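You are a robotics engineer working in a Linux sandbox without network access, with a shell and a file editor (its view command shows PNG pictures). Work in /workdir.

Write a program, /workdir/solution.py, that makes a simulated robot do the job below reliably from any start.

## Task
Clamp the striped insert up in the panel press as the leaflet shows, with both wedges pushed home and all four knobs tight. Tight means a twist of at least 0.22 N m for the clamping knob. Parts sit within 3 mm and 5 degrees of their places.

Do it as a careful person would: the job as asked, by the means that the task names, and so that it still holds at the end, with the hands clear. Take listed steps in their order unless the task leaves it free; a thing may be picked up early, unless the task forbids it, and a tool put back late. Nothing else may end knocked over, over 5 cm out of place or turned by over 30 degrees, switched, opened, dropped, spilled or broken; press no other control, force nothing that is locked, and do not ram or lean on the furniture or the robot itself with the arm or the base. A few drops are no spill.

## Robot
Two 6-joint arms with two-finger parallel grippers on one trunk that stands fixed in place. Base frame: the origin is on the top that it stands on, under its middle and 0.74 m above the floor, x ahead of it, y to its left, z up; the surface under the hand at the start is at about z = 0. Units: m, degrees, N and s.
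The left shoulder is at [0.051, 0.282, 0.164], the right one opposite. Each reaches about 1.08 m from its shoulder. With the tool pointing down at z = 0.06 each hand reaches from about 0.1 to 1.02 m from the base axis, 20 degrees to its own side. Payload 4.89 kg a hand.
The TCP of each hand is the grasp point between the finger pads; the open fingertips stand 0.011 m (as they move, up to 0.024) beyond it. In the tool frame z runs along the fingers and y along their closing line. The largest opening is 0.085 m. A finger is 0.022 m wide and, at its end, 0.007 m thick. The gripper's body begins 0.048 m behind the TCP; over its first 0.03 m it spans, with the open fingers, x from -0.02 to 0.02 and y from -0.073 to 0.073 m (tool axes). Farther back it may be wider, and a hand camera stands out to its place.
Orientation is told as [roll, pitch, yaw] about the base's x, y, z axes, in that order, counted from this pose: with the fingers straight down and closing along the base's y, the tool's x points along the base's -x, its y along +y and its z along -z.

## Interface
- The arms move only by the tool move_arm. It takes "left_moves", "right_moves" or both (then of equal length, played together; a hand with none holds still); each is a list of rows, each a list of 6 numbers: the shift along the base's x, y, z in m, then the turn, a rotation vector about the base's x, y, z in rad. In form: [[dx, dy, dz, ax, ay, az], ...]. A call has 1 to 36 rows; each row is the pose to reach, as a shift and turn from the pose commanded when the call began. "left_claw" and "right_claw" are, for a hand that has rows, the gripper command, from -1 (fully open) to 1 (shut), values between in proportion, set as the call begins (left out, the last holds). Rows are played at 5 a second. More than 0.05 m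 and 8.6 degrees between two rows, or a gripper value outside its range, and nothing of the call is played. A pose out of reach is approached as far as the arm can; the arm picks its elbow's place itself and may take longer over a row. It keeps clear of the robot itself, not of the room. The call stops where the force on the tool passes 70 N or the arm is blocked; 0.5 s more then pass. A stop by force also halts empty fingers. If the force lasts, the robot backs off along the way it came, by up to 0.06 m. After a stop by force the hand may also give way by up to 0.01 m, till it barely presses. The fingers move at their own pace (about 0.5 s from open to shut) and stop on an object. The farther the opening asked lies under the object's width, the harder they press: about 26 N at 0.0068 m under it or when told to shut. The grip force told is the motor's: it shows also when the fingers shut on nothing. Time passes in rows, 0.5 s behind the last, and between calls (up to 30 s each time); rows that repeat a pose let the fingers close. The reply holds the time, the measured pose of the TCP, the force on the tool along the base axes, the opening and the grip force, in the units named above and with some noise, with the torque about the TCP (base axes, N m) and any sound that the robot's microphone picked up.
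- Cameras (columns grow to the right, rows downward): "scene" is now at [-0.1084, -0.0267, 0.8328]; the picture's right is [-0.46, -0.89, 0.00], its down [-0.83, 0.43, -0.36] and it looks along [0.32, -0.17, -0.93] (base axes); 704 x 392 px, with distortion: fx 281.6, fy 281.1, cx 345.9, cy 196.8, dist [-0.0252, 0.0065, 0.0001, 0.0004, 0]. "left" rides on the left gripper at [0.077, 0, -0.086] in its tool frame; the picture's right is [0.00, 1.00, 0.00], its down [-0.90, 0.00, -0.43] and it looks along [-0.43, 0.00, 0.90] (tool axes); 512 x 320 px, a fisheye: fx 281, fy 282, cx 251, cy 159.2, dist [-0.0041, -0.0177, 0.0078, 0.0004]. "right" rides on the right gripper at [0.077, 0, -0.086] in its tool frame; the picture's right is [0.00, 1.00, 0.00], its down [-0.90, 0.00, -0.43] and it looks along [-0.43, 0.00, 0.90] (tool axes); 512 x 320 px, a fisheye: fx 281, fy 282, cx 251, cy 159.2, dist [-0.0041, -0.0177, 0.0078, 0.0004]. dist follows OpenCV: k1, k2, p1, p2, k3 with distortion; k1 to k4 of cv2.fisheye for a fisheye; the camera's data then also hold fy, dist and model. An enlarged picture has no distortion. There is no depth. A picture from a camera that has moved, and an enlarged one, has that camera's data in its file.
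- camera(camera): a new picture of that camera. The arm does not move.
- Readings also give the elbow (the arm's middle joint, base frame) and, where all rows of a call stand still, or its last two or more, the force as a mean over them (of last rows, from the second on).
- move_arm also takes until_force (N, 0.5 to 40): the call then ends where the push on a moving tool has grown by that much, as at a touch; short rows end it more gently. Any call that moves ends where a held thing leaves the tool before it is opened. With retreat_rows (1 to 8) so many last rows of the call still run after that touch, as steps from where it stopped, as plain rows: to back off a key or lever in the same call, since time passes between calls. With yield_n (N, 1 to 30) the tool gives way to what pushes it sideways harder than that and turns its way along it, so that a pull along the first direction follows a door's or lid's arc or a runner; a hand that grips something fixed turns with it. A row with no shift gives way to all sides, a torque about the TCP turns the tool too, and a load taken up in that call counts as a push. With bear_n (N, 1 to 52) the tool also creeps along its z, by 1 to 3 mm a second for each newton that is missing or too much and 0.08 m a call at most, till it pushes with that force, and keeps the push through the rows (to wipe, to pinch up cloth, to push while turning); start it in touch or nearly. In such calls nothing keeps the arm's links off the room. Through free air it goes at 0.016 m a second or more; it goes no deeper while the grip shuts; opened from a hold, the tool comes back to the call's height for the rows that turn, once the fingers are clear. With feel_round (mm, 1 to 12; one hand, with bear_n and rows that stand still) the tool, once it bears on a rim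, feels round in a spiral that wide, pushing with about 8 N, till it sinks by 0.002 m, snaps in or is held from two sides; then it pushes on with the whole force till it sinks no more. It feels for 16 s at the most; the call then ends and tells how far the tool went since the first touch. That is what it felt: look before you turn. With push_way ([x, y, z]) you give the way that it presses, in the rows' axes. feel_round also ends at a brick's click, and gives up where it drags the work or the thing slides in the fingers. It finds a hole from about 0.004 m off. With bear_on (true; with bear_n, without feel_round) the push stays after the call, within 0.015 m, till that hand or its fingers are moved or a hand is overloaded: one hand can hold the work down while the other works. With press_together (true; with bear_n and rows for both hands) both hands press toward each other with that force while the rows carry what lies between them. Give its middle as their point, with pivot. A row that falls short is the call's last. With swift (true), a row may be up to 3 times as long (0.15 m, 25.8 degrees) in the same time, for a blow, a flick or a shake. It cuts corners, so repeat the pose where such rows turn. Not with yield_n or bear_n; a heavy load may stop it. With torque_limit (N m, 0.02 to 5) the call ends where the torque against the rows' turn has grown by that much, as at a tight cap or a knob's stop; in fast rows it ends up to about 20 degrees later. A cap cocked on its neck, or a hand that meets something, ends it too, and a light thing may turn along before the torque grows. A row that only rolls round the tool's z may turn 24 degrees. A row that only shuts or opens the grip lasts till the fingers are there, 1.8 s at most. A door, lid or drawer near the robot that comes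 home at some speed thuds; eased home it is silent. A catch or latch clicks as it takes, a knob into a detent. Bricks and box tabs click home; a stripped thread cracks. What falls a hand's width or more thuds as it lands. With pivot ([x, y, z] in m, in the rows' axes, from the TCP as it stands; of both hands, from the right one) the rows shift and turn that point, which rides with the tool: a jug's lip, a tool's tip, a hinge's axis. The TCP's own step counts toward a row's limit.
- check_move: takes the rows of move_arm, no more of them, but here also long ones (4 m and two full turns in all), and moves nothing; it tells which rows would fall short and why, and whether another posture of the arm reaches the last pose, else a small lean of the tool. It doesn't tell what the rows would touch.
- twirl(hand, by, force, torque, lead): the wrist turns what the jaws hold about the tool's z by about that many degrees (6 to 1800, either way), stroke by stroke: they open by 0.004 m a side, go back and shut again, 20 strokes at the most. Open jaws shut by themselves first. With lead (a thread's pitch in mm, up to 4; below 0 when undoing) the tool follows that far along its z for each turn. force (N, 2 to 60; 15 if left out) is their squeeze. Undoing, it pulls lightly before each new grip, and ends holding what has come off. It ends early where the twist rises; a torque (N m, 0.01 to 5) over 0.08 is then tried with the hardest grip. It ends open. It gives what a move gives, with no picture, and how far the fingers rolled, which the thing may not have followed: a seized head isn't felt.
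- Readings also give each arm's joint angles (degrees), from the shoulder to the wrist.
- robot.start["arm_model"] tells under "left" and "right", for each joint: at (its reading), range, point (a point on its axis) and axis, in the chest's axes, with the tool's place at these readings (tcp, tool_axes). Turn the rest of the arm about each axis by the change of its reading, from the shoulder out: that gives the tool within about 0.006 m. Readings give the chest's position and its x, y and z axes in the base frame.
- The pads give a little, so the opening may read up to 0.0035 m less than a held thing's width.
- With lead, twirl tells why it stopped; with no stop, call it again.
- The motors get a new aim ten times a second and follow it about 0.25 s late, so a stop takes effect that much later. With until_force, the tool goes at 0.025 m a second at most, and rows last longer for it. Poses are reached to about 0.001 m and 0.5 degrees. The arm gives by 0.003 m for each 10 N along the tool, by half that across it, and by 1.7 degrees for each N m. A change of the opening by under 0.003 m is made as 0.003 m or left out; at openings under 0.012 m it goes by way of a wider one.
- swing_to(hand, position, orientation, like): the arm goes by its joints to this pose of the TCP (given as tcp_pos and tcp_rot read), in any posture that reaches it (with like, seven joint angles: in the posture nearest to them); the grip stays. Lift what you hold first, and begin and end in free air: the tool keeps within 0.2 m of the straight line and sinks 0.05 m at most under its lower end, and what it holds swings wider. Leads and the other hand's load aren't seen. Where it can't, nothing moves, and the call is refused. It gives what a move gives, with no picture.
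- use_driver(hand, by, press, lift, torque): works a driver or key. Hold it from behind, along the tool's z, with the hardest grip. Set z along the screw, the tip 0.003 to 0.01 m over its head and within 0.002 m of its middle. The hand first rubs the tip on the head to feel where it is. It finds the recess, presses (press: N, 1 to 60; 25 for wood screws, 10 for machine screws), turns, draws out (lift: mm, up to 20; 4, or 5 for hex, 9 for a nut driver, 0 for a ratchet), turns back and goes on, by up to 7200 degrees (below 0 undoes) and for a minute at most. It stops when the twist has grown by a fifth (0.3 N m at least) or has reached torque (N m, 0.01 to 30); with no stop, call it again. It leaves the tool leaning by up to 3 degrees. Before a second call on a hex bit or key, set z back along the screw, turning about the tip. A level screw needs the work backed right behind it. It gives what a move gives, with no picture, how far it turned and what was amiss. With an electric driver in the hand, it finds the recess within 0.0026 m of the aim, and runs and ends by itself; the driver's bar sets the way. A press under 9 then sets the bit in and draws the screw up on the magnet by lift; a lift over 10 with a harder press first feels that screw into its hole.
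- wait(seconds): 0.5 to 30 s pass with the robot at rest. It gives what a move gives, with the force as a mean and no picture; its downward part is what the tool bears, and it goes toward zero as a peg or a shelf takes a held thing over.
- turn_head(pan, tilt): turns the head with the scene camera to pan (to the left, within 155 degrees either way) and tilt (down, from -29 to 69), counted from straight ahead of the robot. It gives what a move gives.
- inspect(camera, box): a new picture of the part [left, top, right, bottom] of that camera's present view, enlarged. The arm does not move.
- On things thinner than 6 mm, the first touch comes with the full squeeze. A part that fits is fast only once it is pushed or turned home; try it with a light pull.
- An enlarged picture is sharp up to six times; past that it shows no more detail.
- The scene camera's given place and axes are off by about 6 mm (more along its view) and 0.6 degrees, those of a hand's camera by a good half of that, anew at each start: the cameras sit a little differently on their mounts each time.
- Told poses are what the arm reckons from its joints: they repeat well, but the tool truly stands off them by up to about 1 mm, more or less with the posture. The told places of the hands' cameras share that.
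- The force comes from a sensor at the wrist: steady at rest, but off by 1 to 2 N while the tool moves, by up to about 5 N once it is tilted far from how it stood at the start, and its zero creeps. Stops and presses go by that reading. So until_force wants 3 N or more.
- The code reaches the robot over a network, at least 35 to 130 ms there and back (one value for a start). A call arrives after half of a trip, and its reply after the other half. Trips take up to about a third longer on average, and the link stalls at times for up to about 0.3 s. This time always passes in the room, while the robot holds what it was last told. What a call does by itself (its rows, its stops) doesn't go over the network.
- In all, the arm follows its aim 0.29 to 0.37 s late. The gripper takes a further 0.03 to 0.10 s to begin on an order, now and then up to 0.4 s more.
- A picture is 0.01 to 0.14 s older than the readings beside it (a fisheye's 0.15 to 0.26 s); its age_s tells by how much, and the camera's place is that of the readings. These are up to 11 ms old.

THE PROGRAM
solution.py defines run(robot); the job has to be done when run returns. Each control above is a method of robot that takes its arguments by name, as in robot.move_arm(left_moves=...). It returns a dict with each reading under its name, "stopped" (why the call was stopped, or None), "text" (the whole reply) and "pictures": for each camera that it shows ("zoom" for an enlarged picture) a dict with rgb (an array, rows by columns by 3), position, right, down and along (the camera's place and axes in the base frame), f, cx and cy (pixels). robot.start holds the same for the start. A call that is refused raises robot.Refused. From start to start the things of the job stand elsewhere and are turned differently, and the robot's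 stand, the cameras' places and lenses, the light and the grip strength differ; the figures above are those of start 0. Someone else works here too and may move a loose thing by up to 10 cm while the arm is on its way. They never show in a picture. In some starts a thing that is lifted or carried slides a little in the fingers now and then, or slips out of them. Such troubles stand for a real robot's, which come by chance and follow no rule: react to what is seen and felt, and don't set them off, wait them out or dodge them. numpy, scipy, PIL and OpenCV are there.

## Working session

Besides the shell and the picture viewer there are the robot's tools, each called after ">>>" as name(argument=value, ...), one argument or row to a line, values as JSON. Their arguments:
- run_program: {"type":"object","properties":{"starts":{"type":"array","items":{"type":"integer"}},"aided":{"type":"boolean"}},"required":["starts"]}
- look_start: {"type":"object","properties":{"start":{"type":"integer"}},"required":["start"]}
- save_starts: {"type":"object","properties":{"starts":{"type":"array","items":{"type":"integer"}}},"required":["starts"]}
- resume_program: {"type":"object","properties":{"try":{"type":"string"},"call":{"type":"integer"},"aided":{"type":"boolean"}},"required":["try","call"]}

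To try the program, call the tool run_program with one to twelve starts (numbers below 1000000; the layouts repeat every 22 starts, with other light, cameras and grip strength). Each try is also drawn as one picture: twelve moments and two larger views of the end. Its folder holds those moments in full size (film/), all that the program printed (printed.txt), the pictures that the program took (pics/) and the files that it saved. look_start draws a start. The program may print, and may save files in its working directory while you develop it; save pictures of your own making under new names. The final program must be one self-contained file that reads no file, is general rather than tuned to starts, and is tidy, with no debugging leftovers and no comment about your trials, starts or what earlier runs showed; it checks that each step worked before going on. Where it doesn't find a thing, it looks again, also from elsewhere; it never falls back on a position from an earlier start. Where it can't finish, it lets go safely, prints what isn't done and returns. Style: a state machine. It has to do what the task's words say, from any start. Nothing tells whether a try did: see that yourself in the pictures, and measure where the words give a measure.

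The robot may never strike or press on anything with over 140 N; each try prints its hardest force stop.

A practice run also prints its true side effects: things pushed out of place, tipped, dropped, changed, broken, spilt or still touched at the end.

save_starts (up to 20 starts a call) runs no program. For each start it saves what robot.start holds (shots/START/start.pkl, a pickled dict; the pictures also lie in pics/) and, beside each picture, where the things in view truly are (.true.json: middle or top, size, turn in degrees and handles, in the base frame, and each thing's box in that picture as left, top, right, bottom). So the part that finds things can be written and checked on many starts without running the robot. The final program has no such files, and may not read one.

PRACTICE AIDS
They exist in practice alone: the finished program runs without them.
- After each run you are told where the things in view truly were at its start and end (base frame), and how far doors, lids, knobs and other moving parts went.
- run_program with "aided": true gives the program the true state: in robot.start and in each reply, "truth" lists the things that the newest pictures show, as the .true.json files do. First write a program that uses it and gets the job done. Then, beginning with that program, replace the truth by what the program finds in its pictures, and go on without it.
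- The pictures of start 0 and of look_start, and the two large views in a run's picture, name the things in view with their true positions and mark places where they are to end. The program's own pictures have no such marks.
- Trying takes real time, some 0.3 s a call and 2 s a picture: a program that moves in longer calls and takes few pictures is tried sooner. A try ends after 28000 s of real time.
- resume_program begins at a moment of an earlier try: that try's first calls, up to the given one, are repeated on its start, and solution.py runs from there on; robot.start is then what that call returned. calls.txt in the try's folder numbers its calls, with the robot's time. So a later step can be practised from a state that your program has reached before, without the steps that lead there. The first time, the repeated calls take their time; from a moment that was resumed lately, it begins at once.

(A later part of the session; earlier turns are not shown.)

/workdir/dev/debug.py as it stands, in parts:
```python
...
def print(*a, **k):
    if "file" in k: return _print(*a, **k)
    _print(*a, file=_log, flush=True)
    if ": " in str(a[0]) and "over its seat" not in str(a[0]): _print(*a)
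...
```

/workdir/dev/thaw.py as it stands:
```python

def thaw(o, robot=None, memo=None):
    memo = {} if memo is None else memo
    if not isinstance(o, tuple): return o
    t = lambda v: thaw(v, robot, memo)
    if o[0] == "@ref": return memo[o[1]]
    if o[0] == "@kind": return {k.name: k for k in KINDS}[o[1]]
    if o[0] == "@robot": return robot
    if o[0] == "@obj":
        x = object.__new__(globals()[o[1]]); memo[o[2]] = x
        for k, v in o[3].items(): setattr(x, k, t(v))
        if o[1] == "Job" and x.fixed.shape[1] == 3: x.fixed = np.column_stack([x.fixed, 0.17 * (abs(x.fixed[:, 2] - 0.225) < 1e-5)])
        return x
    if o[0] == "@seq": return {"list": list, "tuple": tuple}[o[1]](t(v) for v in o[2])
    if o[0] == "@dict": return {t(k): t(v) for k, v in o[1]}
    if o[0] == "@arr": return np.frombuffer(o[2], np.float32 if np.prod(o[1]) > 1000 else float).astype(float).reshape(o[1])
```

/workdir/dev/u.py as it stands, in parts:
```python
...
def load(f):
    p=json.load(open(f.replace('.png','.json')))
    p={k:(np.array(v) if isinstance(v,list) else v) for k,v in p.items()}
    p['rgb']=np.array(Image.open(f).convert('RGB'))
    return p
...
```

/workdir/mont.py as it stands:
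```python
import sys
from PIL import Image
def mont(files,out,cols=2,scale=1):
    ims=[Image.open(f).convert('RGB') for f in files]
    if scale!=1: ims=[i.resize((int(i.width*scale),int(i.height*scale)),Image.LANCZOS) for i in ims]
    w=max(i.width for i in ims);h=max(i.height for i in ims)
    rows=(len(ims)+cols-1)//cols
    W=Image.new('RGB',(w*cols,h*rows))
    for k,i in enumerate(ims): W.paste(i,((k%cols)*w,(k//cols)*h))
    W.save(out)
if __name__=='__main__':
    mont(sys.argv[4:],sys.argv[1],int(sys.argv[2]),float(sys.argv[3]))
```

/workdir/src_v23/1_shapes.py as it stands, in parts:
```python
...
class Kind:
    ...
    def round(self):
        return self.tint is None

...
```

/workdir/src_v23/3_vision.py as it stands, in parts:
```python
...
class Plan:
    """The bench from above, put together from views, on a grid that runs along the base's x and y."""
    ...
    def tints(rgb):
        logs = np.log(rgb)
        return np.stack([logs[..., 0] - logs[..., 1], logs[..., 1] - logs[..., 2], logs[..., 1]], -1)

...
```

```bash
cd /workdir; ls shots | tr '\n' ' '; ls shots/0 shots/0/pics; cat shots/0/pics/000_scene.json; cat shots/0/pics/000_left.json; ls -d runs/* | wc -l; nproc; df -h /workdir | tail -1
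```

```text
0 1 10 11 12 13 14 15 16 17 18 19 2 200 201 202 203 204 205 206 207 208 209 210 211 212 213 214 215 216 217 218 219 3 4 5 6 7 8 9 shots/0:
pics
start.pkl

shots/0/pics:
000_left.json
000_left.png
000_left.true.json
000_right.json
000_right.png
000_right.true.json
000_scene.json
000_scene.png
000_scene.true.json
{"position": [-0.1084, -0.0267, 0.8328], "right": [-0.4601, -0.8879, 0.0], "down": [-0.8275, 0.4288, -0.3624], "along": [0.3217, -0.1667, -0.932], "f": 281.6, "cx": 345.9, "cy": 196.8, "fy": 281.1, "dist": [-0.0252, 0.0065, 0.0001, 0.0004, 0], "model": "radial", "age_s": 0.018}{"position": [0.4212, 0.255, 0.381], "right": [0.0025, 1.0, -0.0018], "down": [0.9011, -0.0014, 0.4336], "along": [0.4336, -0.0027, -0.9011], "f": 281.0, "cx": 251.0, "cy": 159.2, "fy": 282.0, "dist": [-0.0041, -0.0177, 0.0078, 0.0004], "model": "fisheye", "age_s": 0.179}141
2
/dev/vda        252G   15G   67G  19% /
```

```bash
cd /workdir && cat > dev/t_cast.py <<'E'
from lib import *
import os,re
def proj(p,X):
    l=(X-p['position'])@np.array([p['right'],p['down'],p['along']]).T
    if p.get('model')=='fisheye':
        o=np.hypot(l[:,0],l[:,1]); q=l[:,:2]*(np.arctan2(o,l[:,2])/o)[:,None]
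    else: q=l[:,:2]/l[:,2:]
    return q*p['f']+[p['cx'],p['cy']]
def bench(p,ys):
    X=np.array([(x,y,0) for x in np.arange(.08,.62,.005) for y in np.arange(*ys,.005)])
    q=np.rint(proj(p,X)).astype(int); h,w=p['rgb'].shape[:2]
    q=q[(q[:,0]>=0)&(q[:,0]<w)&(q[:,1]>=0)&(q[:,1]<h)]
    if len(q)<200: return None
    c=cv2.GaussianBlur(np.float32(p['rgb']),(0,0),1)[q[:,1],q[:,0]]+4
    c=c[(c[:,1]>40)&(c.max(1)<250)]
    t=Plan.tints(c)/[.04,.04,.2]
    s=t[::max(1,len(t)//400)]
    d=cdist(s,t)<1
    return np.median(c[d[d.sum(1).argmax()]],0)
seen={}
for d in sorted(glob.glob('/workdir/shots/*'))+sorted(glob.glob('/workdir/runs/03[1245]_start*')):
    s=int(re.findall(r'(\d+)$',d)[0])
    if s in seen or not os.path.exists(d+'/pics/000_scene.png'): continue
    seen[s]=[bench(load(f'{d}/pics/000_{c}.png'),ys) for c,ys in (('scene',(-.4,.4)),('left',(.12,.45)),('right',(-.48,-.3)))]
pickle.dump(seen,open('/tmp/casts.pkl','wb'))
for k,n in enumerate(('scene','left','right')):
    S=[s for s in seen if seen[s][k] is not None]; C=np.array([seen[s][k] for s in S]); T=Plan.tints(C)
    print(n,len(S),'rg,gb,g mean',T.mean(0),'sd',T.std(0),'min',T.min(0),'max',T.max(0))
    r=C.max(1)/C.min(1)
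    print('  ratio top',[(S[i],round(float(r[i]),2)) for i in np.argsort(-r)[:8]])
    print('  bright',[(S[i],int(C[i,1])) for i in np.argsort(-C[:,1])[:5]],'dark',[(S[i],int(C[i,1])) for i in np.argsort(C[:,1])[:5]])
    print('  warm',[(S[i],round(float(T[i,:2].sum()),2)) for i in np.argsort(-T[:,:2].sum(1))[:5]])
E
cd dev && python3 t_cast.py
```

```text
scene 76 rg,gb,g mean [-0.0451 -0.0268  4.5684] sd [0.041  0.0345 0.1022] min [-0.2606 -0.1741  4.2918] max [0.0246 0.0471 4.8846]
  ratio top [(57, 1.54), (215, 1.27), (37, 1.24), (53, 1.18), (5, 1.17), (216, 1.17), (212, 1.16), (44, 1.15)]
  bright [(9, 132), (203, 128), (17, 118), (35, 114), (205, 112)] dark [(2, 73), (26, 81), (47, 83), (36, 83), (24, 83)]
  warm [(48, 0.05), (26, 0.05), (41, 0.05), (52, 0.03), (7, 0.01)]
left 76 rg,gb,g mean [-0.0431 -0.0295  4.5011] sd [0.0617 0.035  0.1588] min [-0.5137 -0.2256  4.0779] max [0.0269 0.0401 4.9438]
  ratio top [(32, 2.09), (53, 1.2), (63, 1.19), (216, 1.18), (24, 1.17), (204, 1.15), (207, 1.15), (20, 1.14)]
  bright [(32, 140), (49, 111), (216, 109), (203, 109), (212, 108)] dark [(10, 59), (14, 61), (36, 61), (38, 68), (40, 69)]
  warm [(51, 0.04), (1, 0.03), (37, 0.03), (209, 0.03), (40, 0.02)]
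right 76 rg,gb,g mean [-0.0296 -0.0236  4.7316] sd [0.0342 0.0395 0.1571] min [-0.1117 -0.0992  4.4081] max [0.0662 0.067  5.4516]
  ratio top [(206, 1.22), (34, 1.19), (203, 1.19), (211, 1.19), (31, 1.18), (23, 1.18), (216, 1.17), (57, 1.16)]
  bright [(219, 233), (41, 146), (208, 144), (21, 142), (215, 138)] dark [(200, 82), (210, 85), (31, 87), (29, 89), (26, 89)]
  warm [(48, 0.11), (32, 0.09), (51, 0.09), (212, 0.08), (4, 0.07)]
```

```bash
cd /workdir && python3 mont.py /tmp/a.png 3 0.65 runs/035_start57/pics/000_{scene,left,right}.png shots/215/pics/000_{scene,left,right}.png runs/031_start32/pics/000_{scene,left,right}.png runs/034_start37/pics/000_{scene,left,right}.png
```

```text
(no output)
```

View /tmp/a.png

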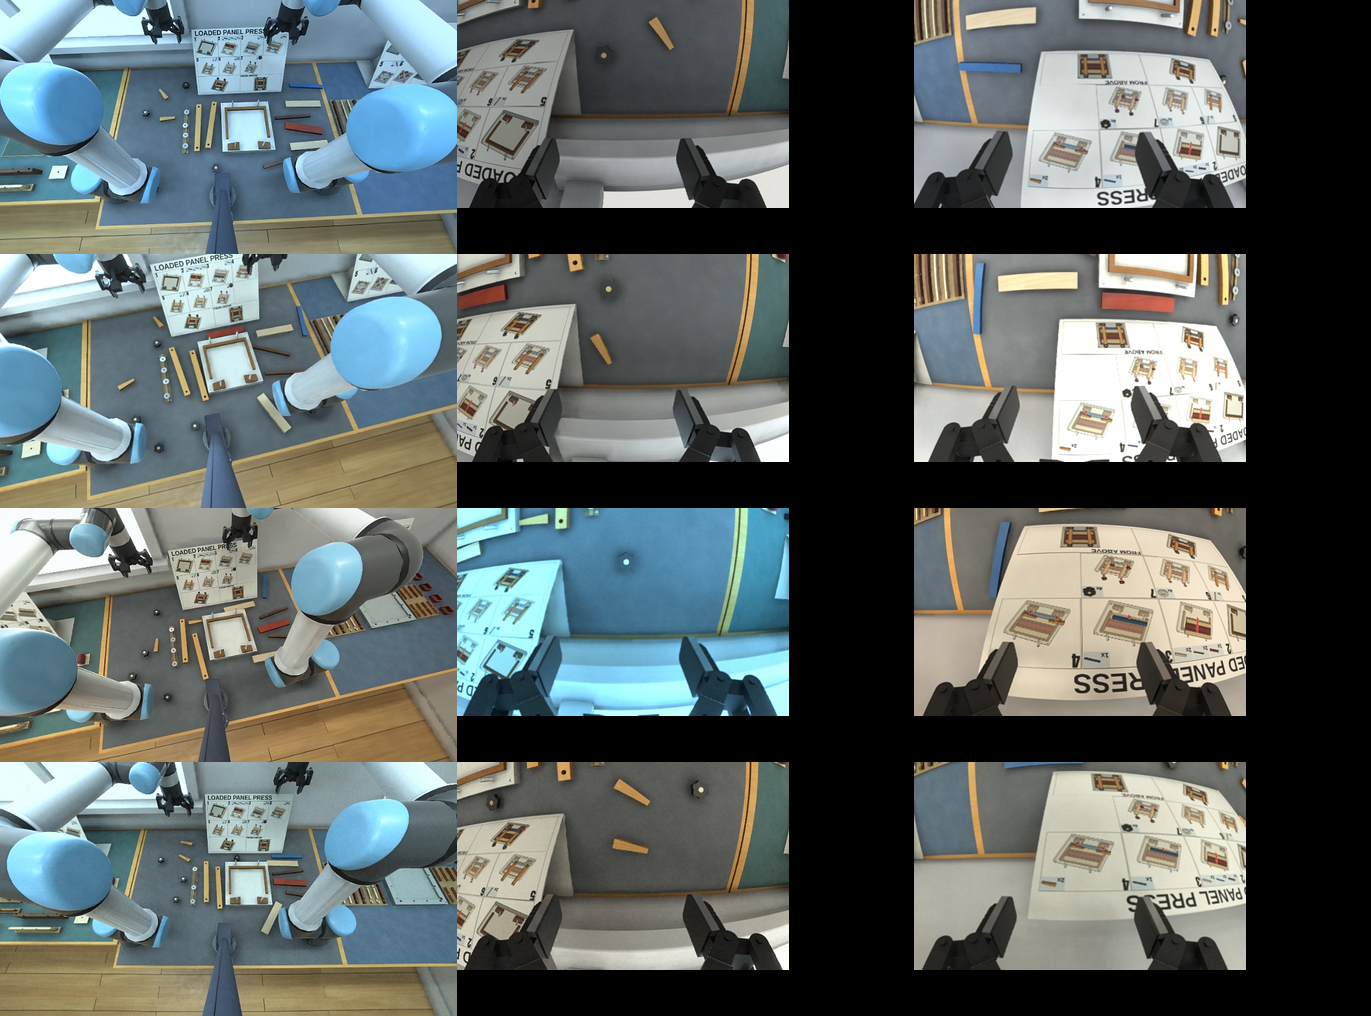

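>>> save_starts(
  starts=[220,221,222,223,224,225,226,227,228,229,230,231,232,233,234,235,236,237,238,239],
)

```text
shots/220: start.pkl, pics/000_scene.true.json, pics/000_right.true.json, pics/000_left.true.json
shots/221: start.pkl, pics/000_scene.true.json, pics/000_right.true.json, pics/000_left.true.json
shots/222: start.pkl, pics/000_scene.true.json, pics/000_right.true.json, pics/000_left.true.json
shots/223: start.pkl, pics/000_scene.true.json, pics/000_right.true.json, pics/000_left.true.json
shots/224: start.pkl, pics/000_scene.true.json, pics/000_right.true.json, pics/000_left.true.json
shots/225: start.pkl, pics/000_scene.true.json, pics/000_right.true.json, pics/000_left.true.json
shots/226: start.pkl, pics/000_scene.true.json, pics/000_right.true.json, pics/000_left.true.json
shots/227: start.pkl, pics/000_scene.true.json, pics/000_right.true.json, pics/000_left.true.json
shots/228: start.pkl, pics/000_scene.true.json, pics/000_right.true.json, pics/000_left.true.json
shots/229: start.pkl, pics/000_scene.true.json, pics/000_right.true.json, pics/000_left.true.json
shots/230: start.pkl, pics/000_scene.true.json, pics/000_right.true.json, pics/000_left.true.json
shots/231: start.pkl, pics/000_scene.true.json, pics/000_right.true.json, pics/000_left.true.json
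shots/232: start.pkl, pics/000_scene.true.json, pics/000_right.true.json, pics/000_left.true.json
shots/233: start.pkl, pics/000_scene.true.json, pics/000_right.true.json, pics/000_left.true.json
shots/234: start.pkl, pics/000_scene.true.json, pics/000_right.true.json, pics/000_left.true.json
shots/235: start.pkl, pics/000_scene.true.json, pics/000_right.true.json, pics/000_left.true.json
shots/236: start.pkl, pics/000_scene.true.json, pics/000_right.true.json, pics/000_left.true.json
shots/237: start.pkl, pics/000_scene.true.json, pics/000_right.true.json, pics/000_left.true.json
shots/238: start.pkl, pics/000_scene.true.json, pics/000_right.true.json, pics/000_left.true.json
shots/239: start.pkl, pics/000_scene.true.json, pics/000_right.true.json, pics/000_left.true.json
```

>>> save_starts(
  starts=[240,241,242,243,244,245,246,247,248,249,250,251,252,253,254,255,256,257,258,259],
)

```text
shots/240: start.pkl, pics/000_scene.true.json, pics/000_right.true.json, pics/000_left.true.json
shots/241: start.pkl, pics/000_scene.true.json, pics/000_right.true.json, pics/000_left.true.json
shots/242: start.pkl, pics/000_scene.true.json, pics/000_right.true.json, pics/000_left.true.json
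shots/243: start.pkl, pics/000_scene.true.json, pics/000_right.true.json, pics/000_left.true.json
shots/244: start.pkl, pics/000_scene.true.json, pics/000_right.true.json, pics/000_left.true.json
shots/245: start.pkl, pics/000_scene.true.json, pics/000_right.true.json, pics/000_left.true.json
shots/246: start.pkl, pics/000_scene.true.json, pics/000_right.true.json, pics/000_left.true.json
shots/247: start.pkl, pics/000_scene.true.json, pics/000_right.true.json, pics/000_left.true.json
shots/248: start.pkl, pics/000_scene.true.json, pics/000_right.true.json, pics/000_left.true.json
shots/249: start.pkl, pics/000_scene.true.json, pics/000_right.true.json, pics/000_left.true.json
start 250: the simulator could not run this start; take another
shots/251: start.pkl, pics/000_scene.true.json, pics/000_right.true.json, pics/000_left.true.json
shots/252: start.pkl, pics/000_scene.true.json, pics/000_right.true.json, pics/000_left.true.json
shots/253: start.pkl, pics/000_scene.true.json, pics/000_right.true.json, pics/000_left.true.json
shots/254: start.pkl, pics/000_scene.true.json, pics/000_right.true.json, pics/000_left.true.json
shots/255: start.pkl, pics/000_scene.true.json, pics/000_right.true.json, pics/000_left.true.json
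shots/256: start.pkl, pics/000_scene.true.json, pics/000_right.true.json, pics/000_left.true.json
shots/257: start.pkl, pics/000_scene.true.json, pics/000_right.true.json, pics/000_left.true.json
shots/258: start.pkl, pics/000_scene.true.json, pics/000_right.true.json, pics/000_left.true.json
shots/259: start.pkl, pics/000_scene.true.json, pics/000_right.true.json, pics/000_left.true.json
```

>>> save_starts(
  starts=[260,261,262,263,264,265,266,267,268,269,270,271,272,273,274,275,276,277,278,279],
)

```text
shots/260: start.pkl, pics/000_scene.true.json, pics/000_right.true.json, pics/000_left.true.json
shots/261: start.pkl, pics/000_scene.true.json, pics/000_right.true.json, pics/000_left.true.json
shots/262: start.pkl, pics/000_scene.true.json, pics/000_right.true.json, pics/000_left.true.json
shots/263: start.pkl, pics/000_scene.true.json, pics/000_right.true.json, pics/000_left.true.json
shots/264: start.pkl, pics/000_scene.true.json, pics/000_right.true.json, pics/000_left.true.json
shots/265: start.pkl, pics/000_scene.true.json, pics/000_right.true.json, pics/000_left.true.json
shots/266: start.pkl, pics/000_scene.true.json, pics/000_right.true.json, pics/000_left.true.json
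shots/267: start.pkl, pics/000_scene.true.json, pics/000_right.true.json, pics/000_left.true.json
shots/268: start.pkl, pics/000_scene.true.json, pics/000_right.true.json, pics/000_left.true.json
shots/269: start.pkl, pics/000_scene.true.json, pics/000_right.true.json, pics/000_left.true.json
shots/270: start.pkl, pics/000_scene.true.json, pics/000_right.true.json, pics/000_left.true.json
shots/271: start.pkl, pics/000_scene.true.json, pics/000_right.true.json, pics/000_left.true.json
shots/272: start.pkl, pics/000_scene.true.json, pics/000_right.true.json, pics/000_left.true.json
shots/273: start.pkl, pics/000_scene.true.json, pics/000_right.true.json, pics/000_left.true.json
shots/274: start.pkl, pics/000_scene.true.json, pics/000_right.true.json, pics/000_left.true.json
shots/275: start.pkl, pics/000_scene.true.json, pics/000_right.true.json, pics/000_left.true.json
shots/276: start.pkl, pics/000_scene.true.json, pics/000_right.true.json, pics/000_left.true.json
shots/277: start.pkl, pics/000_scene.true.json, pics/000_right.true.json, pics/000_left.true.json
shots/278: start.pkl, pics/000_scene.true.json, pics/000_right.true.json, pics/000_left.true.json
shots/279: start.pkl, pics/000_scene.true.json, pics/000_right.true.json, pics/000_left.true.json
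```

>>> save_starts(
  starts=[280,281,282,283,284,285,286,287,288,289,290,291,292,293,294,295,296,297,298,299],
)

```text
shots/280: start.pkl, pics/000_scene.true.json, pics/000_right.true.json, pics/000_left.true.json
shots/281: start.pkl, pics/000_scene.true.json, pics/000_right.true.json, pics/000_left.true.json
shots/282: start.pkl, pics/000_scene.true.json, pics/000_right.true.json, pics/000_left.true.json
shots/283: start.pkl, pics/000_scene.true.json, pics/000_right.true.json, pics/000_left.true.json
shots/284: start.pkl, pics/000_scene.true.json, pics/000_right.true.json, pics/000_left.true.json
shots/285: start.pkl, pics/000_scene.true.json, pics/000_right.true.json, pics/000_left.true.json
shots/286: start.pkl, pics/000_scene.true.json, pics/000_right.true.json, pics/000_left.true.json
shots/287: start.pkl, pics/000_scene.true.json, pics/000_right.true.json, pics/000_left.true.json
shots/288: start.pkl, pics/000_scene.true.json, pics/000_right.true.json, pics/000_left.true.json
shots/289: start.pkl, pics/000_scene.true.json, pics/000_right.true.json, pics/000_left.true.json
shots/290: start.pkl, pics/000_scene.true.json, pics/000_right.true.json, pics/000_left.true.json
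shots/291: start.pkl, pics/000_scene.true.json, pics/000_right.true.json, pics/000_left.true.json
shots/292: start.pkl, pics/000_scene.true.json, pics/000_right.true.json, pics/000_left.true.json
shots/293: start.pkl, pics/000_scene.true.json, pics/000_right.true.json, pics/000_left.true.json
shots/294: start.pkl, pics/000_scene.true.json, pics/000_right.true.json, pics/000_left.true.json
shots/295: start.pkl, pics/000_scene.true.json, pics/000_right.true.json, pics/000_left.true.json
shots/296: start.pkl, pics/000_scene.true.json, pics/000_right.true.json, pics/000_left.true.json
shots/297: start.pkl, pics/000_scene.true.json, pics/000_right.true.json, pics/000_left.true.json
shots/298: start.pkl, pics/000_scene.true.json, pics/000_right.true.json, pics/000_left.true.json
shots/299: start.pkl, pics/000_scene.true.json, pics/000_right.true.json, pics/000_left.true.json
```

```bash
cd /workdir/dev && python3 t_cast.py; sed -n 1,12p ../src/3_vision.py; grep -n "View(" ../src/*.py ../dev/debug.py; cat debug.py | head -70
```

```text
scene 155 rg,gb,g mean [-0.04   -0.0291  4.5607] sd [0.0404 0.033  0.1029] min [-0.2606 -0.1741  4.1493] max [0.0518 0.0471 4.8846]
  ratio top [(57, 1.54), (244, 1.32), (242, 1.29), (215, 1.27), (37, 1.24), (253, 1.22), (223, 1.21), (292, 1.2)]
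  bright [(9, 132), (203, 128), (17, 118), (281, 116), (35, 114)] dark [(253, 63), (2, 73), (236, 80), (26, 81), (273, 82)]
  warm [(262, 0.06), (48, 0.05), (26, 0.05), (274, 0.05), (41, 0.05)]
left 155 rg,gb,g mean [-0.0413 -0.0323  4.509 ] sd [0.051  0.0333 0.1422] min [-0.5137 -0.2256  4.0779] max [0.0427 0.0401 4.9438]
  ratio top [(32, 2.09), (241, 1.27), (228, 1.26), (242, 1.22), (223, 1.22), (225, 1.21), (53, 1.2), (265, 1.19)]
  bright [(32, 140), (295, 114), (49, 111), (254, 111), (216, 109)] dark [(10, 59), (14, 61), (36, 61), (242, 64), (38, 68)]
  warm [(287, 0.07), (224, 0.06), (51, 0.04), (276, 0.03), (1, 0.03)]
right 155 rg,gb,g mean [-0.0293 -0.0287  4.7236] sd [0.0375 0.0422 0.1509] min [-0.1442 -0.142   4.3684] max [0.0844 0.067  5.4516]
  ratio top [(285, 1.33), (265, 1.27), (239, 1.26), (292, 1.23), (223, 1.23), (282, 1.23), (206, 1.22), (245, 1.2)]
  bright [(219, 233), (263, 206), (223, 152), (41, 146), (208, 144)] dark [(233, 78), (235, 79), (253, 81), (200, 82), (248, 83)]
  warm [(262, 0.13), (48, 0.11), (287, 0.1), (249, 0.1), (32, 0.09)]
# ---------------------------------------------------------------- pictures

class View:
    """An enlarged picture. mount (shift in m, turn in degrees) corrects the camera's told place."""

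    def __init__(self, picture, mount=np.zeros(6), cover=()):
        self.rgb = np.asarray(picture["rgb"], np.float32)
        self.told_eye = np.array(picture["position"], float)
        self.told_axes = np.array([picture[name] for name in ("right", "down", "along")], float)
        self.focus = picture["f"]
        self.middle = np.array([picture["cx"], picture["cy"]], float)
        self.size = np.array(self.rgb.shape[1::-1])
../src/2_arm.py:213:        return View({**picture, "position": eye}, self.mount, fingers)
../src/5_cell.py:155:        return [View(self.robot.inspect(camera="scene", box=b)["pictures"]["zoom"]) for b in boxes]


# ---- development only: logging
import pickle, time, traceback
np.set_printoptions(precision=4, suppress=True, linewidth=170)
_log = open("log.txt", "w")
def log(*a):
    print(*a, file=_log, flush=True)
_print = print
def print(*a, **k):
    if "file" in k: return _print(*a, **k)
    _print(*a, file=_log, flush=True)
    if ": " in str(a[0]) and "over its seat" not in str(a[0]): _print(*a)
_fit = fit_edges
def fit_edges(views, edges, state, spread, *a, **k):
    f = _fit(views, edges, state, spread, *a, **k)
    import sys
    who = sys._getframe(1).f_code.co_name
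    if who != "refine":
        log("   fit", who, "d", np.round((f.state - np.array(state)) * [1e3, 1e3, 1e3, 1, 1, 1], 2), "sup", round(f.support, 2), f.count, *([np.round(f.mount * [1e3, 1e3, 1e3, 1, 1, 1], 2)] if "mount_spread" in k else []))
    return f
CALLS = [0]
class Counted:
    def __init__(self, robot): self._r = robot
    def __getattr__(self, name):
        v = getattr(self._r, name)
        if name in ("start", "Refused"): return v
        def call(*a, **k):
            CALLS[0] += 1
            r = v(*a, **k)
            if name == "check_move":
                bad = [r[x] for x in r if "short" in x]
                if bad: log("   #", CALLS[0], "check", str(bad)[:90])
            elif name == "inspect": log("   #", CALLS[0], "inspect", k)
            elif name in ("twirl",) or "feel_round" in k: log("   #", CALLS[0], name, {x: y for x, y in k.items() if "moves" not in x}, {x: y for x, y in r.items() if not x.startswith(("left_", "right_", "chest", "head", "text", "pictures", "truth"))})
            return r
        return call
_send = Arm.send
def send(self, path, opening=None, **o):
    ok = _send(self, path, opening, **o)
    log("   #", CALLS[0], self.hand[0], len(path), np.round(path[-1], 4), "" if opening is None else round(opening, 4), o or "", "err", np.round((self.position - path[-1][:3]) * 1e3, 1), self.read("tcp_rot")[:2], "F", self.force, "w", self.width, "g", self.read("grasp_force"), *(["T", self.read("wrist_torque")[2]] if "torque_limit" in o or (JOB[0] and not JOB[0].steps) else []), (self.reply["stopped"] or "")[:150], *[(x, y) for x, y in self.reply.items() if "sound" in x or "heard" in x])
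    return ok
Arm.send = send
_look = Arm.look
def look(self, points):
    v = _look(self, points)
    w = copy.copy(v); w.logs = None; w.rgb = v.rgb.astype(np.uint8); w.cover = [(p.outline, p.foot, p.top) for p in v.cover]
    j = JOB[0]
    pickle.dump(dict(view=vars(w), pose=self.pose, width=self.width, press=j.press, load=None if j.load is None else (j.load.kind.name, j.load.frame, j.load.z),
                     seated=[(p.kind.name, p.frame, p.z) for p in j.seated], loose=[(p.kind.name, p.frame, p.z) for p in j.loose]), open(f"look_{CALLS[0]}.pkl", "wb"))
    return v
Arm.look = look
JOB = [None]
_init = Job.__init__
def init(self, robot):
    JOB[0] = self; _init(self, robot)
Job.__init__ = init
def freeze(o, memo=None):
    memo = {} if memo is None else memo
    if id(o) in memo: return ("@ref", memo[id(o)][0])
    if isinstance(o, Kind): return ("@kind", o.name)
    if isinstance(o, Counted): return ("@robot",)
    if type(o).__name__ in ("Job", "Arm", "Part", "Prism", "Step", "Grip", "Room", "Fit", "Load"):
        memo[id(o)] = (len(memo), o)
        return ("@obj", type(o).__name__, memo[id(o)][0], {k: freeze(v, memo) for k, v in vars(o).items()})
    if isinstance(o, (list, tuple)): return ("@seq", type(o).__name__, [freeze(v, memo) for v in o])
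    if isinstance(o, dict): return ("@dict", [(freeze(k, memo), freeze(np.zeros((*v.shape[:2], 0)) if k == "rgb" else v, memo)) for k, v in o.items() if k not in ("pictures", "text", "truth")])
    if isinstance(o, np.ndarray): return ("@arr", o.shape, o.astype(np.float32 if o.size > 1000 else float).tobytes())
    if isinstance(o, np.generic): return o.item()
    if callable(o): return None
```

```bash
cd /workdir && cat > dev/t_cam.py <<'E'
from lib import *
import os,re
R={}
for d in sorted(glob.glob('/workdir/shots/*'))+sorted(glob.glob('/workdir/runs/03[1245]_start*')):
    s=int(re.findall(r'(\d+)$',d)[0])
    if s in R or not os.path.exists(d+'/pics/000_scene.png'): continue
    row=[]
    for c in ('scene','left','right'):
        a=np.float32(load(f'{d}/pics/000_{c}.png')['rgb']); g=a.mean(2)
        hp=a-cv2.GaussianBlur(a,(0,0),1.2)
        flat=(cv2.GaussianBlur(np.hypot(*np.gradient(cv2.GaussianBlur(g,(0,0),2))),(0,0),3)<.7)&(g>50)&(g<200)
        g1=np.hypot(*np.gradient(g)); g2=np.hypot(*np.gradient(cv2.GaussianBlur(g,(0,0),2)))
        row.append((hp[flat].std(),np.percentile(g1,99.5)/np.percentile(g2,99.5),(a.min(2)>250).mean(),g.mean()))
    R[s]=row
S=list(R);A=np.array([R[s] for s in S])
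for k,c in enumerate(('scene','left','right')):
    for j,n in enumerate(('noise','sharp','clip','mean')):
        o=np.argsort(A[:,k,j])
        print(c,n,'med %.2f'%np.median(A[:,k,j]),'low',[(S[i],round(float(A[i,k,j]),2)) for i in o[:3]] if n in('sharp','mean') else '','high',[(S[i],round(float(A[i,k,j]),2)) for i in o[::-1][:4]])
E
cd dev && python3 t_cam.py; cd ..; F=($(ls runs/031_start32/pics/*_zoom.png)); python3 mont.py /tmp/a.png 6 0.45 ${F[4]} ${F[5]} ${F[16]} ${F[30]} ${F[45]} ${F[55]} ${F[62]} ${F[70]} ${F[78]} ${F[85]} ${F[92]} ${F[-1]} shots/219/pics/000_right.png shots/263/pics/000_right.png shots/285/pics/000_right.png shots/241/pics/000_left.png shots/253/pics/000_scene.png shots/244/pics/000_scene.png
```

```text
scene noise med 1.12 low  high [(259, 2.11), (227, 2.1), (7, 2.07), (288, 2.07)]
scene sharp med 2.90 low [(1, 2.32), (18, 2.32), (280, 2.33)] high [(245, 3.56), (227, 3.5), (221, 3.44), (295, 3.43)]
scene clip med 0.02 low  high [(9, 0.15), (295, 0.07), (203, 0.07), (6, 0.06)]
scene mean med 129.75 low [(253, 94.46), (2, 109.48), (231, 112.87)] high [(9, 178.51), (203, 158.47), (268, 156.23), (258, 150.16)]
left noise med 0.95 low  high [(6, 2.06), (271, 2.05), (270, 2.05), (218, 2.04)]
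left sharp med 2.36 low [(19, 1.73), (7, 1.76), (34, 1.77)] high [(253, 3.1), (293, 3.05), (248, 3.01), (265, 3.01)]
left clip med 0.01 low  high [(219, 0.3), (36, 0.21), (236, 0.19), (15, 0.17)]
left mean med 120.14 low [(229, 87.61), (241, 88.26), (25, 95.28)] high [(32, 144.44), (28, 141.67), (262, 140.8), (219, 139.22)]
right noise med 1.10 low  high [(48, 2.06), (232, 2.02), (283, 1.99), (291, 1.96)]
right sharp med 2.75 low [(291, 1.95), (294, 1.96), (216, 2.01)] high [(275, 3.56), (212, 3.51), (228, 3.49), (201, 3.49)]
right clip med 0.00 low  high [(223, 0.24), (21, 0.23), (215, 0.22), (224, 0.14)]
right mean med 145.63 low [(253, 113.83), (225, 114.59), (235, 116.29)] high [(21, 191.6), (41, 180.02), (209, 176.72), (224, 176.27)]
```

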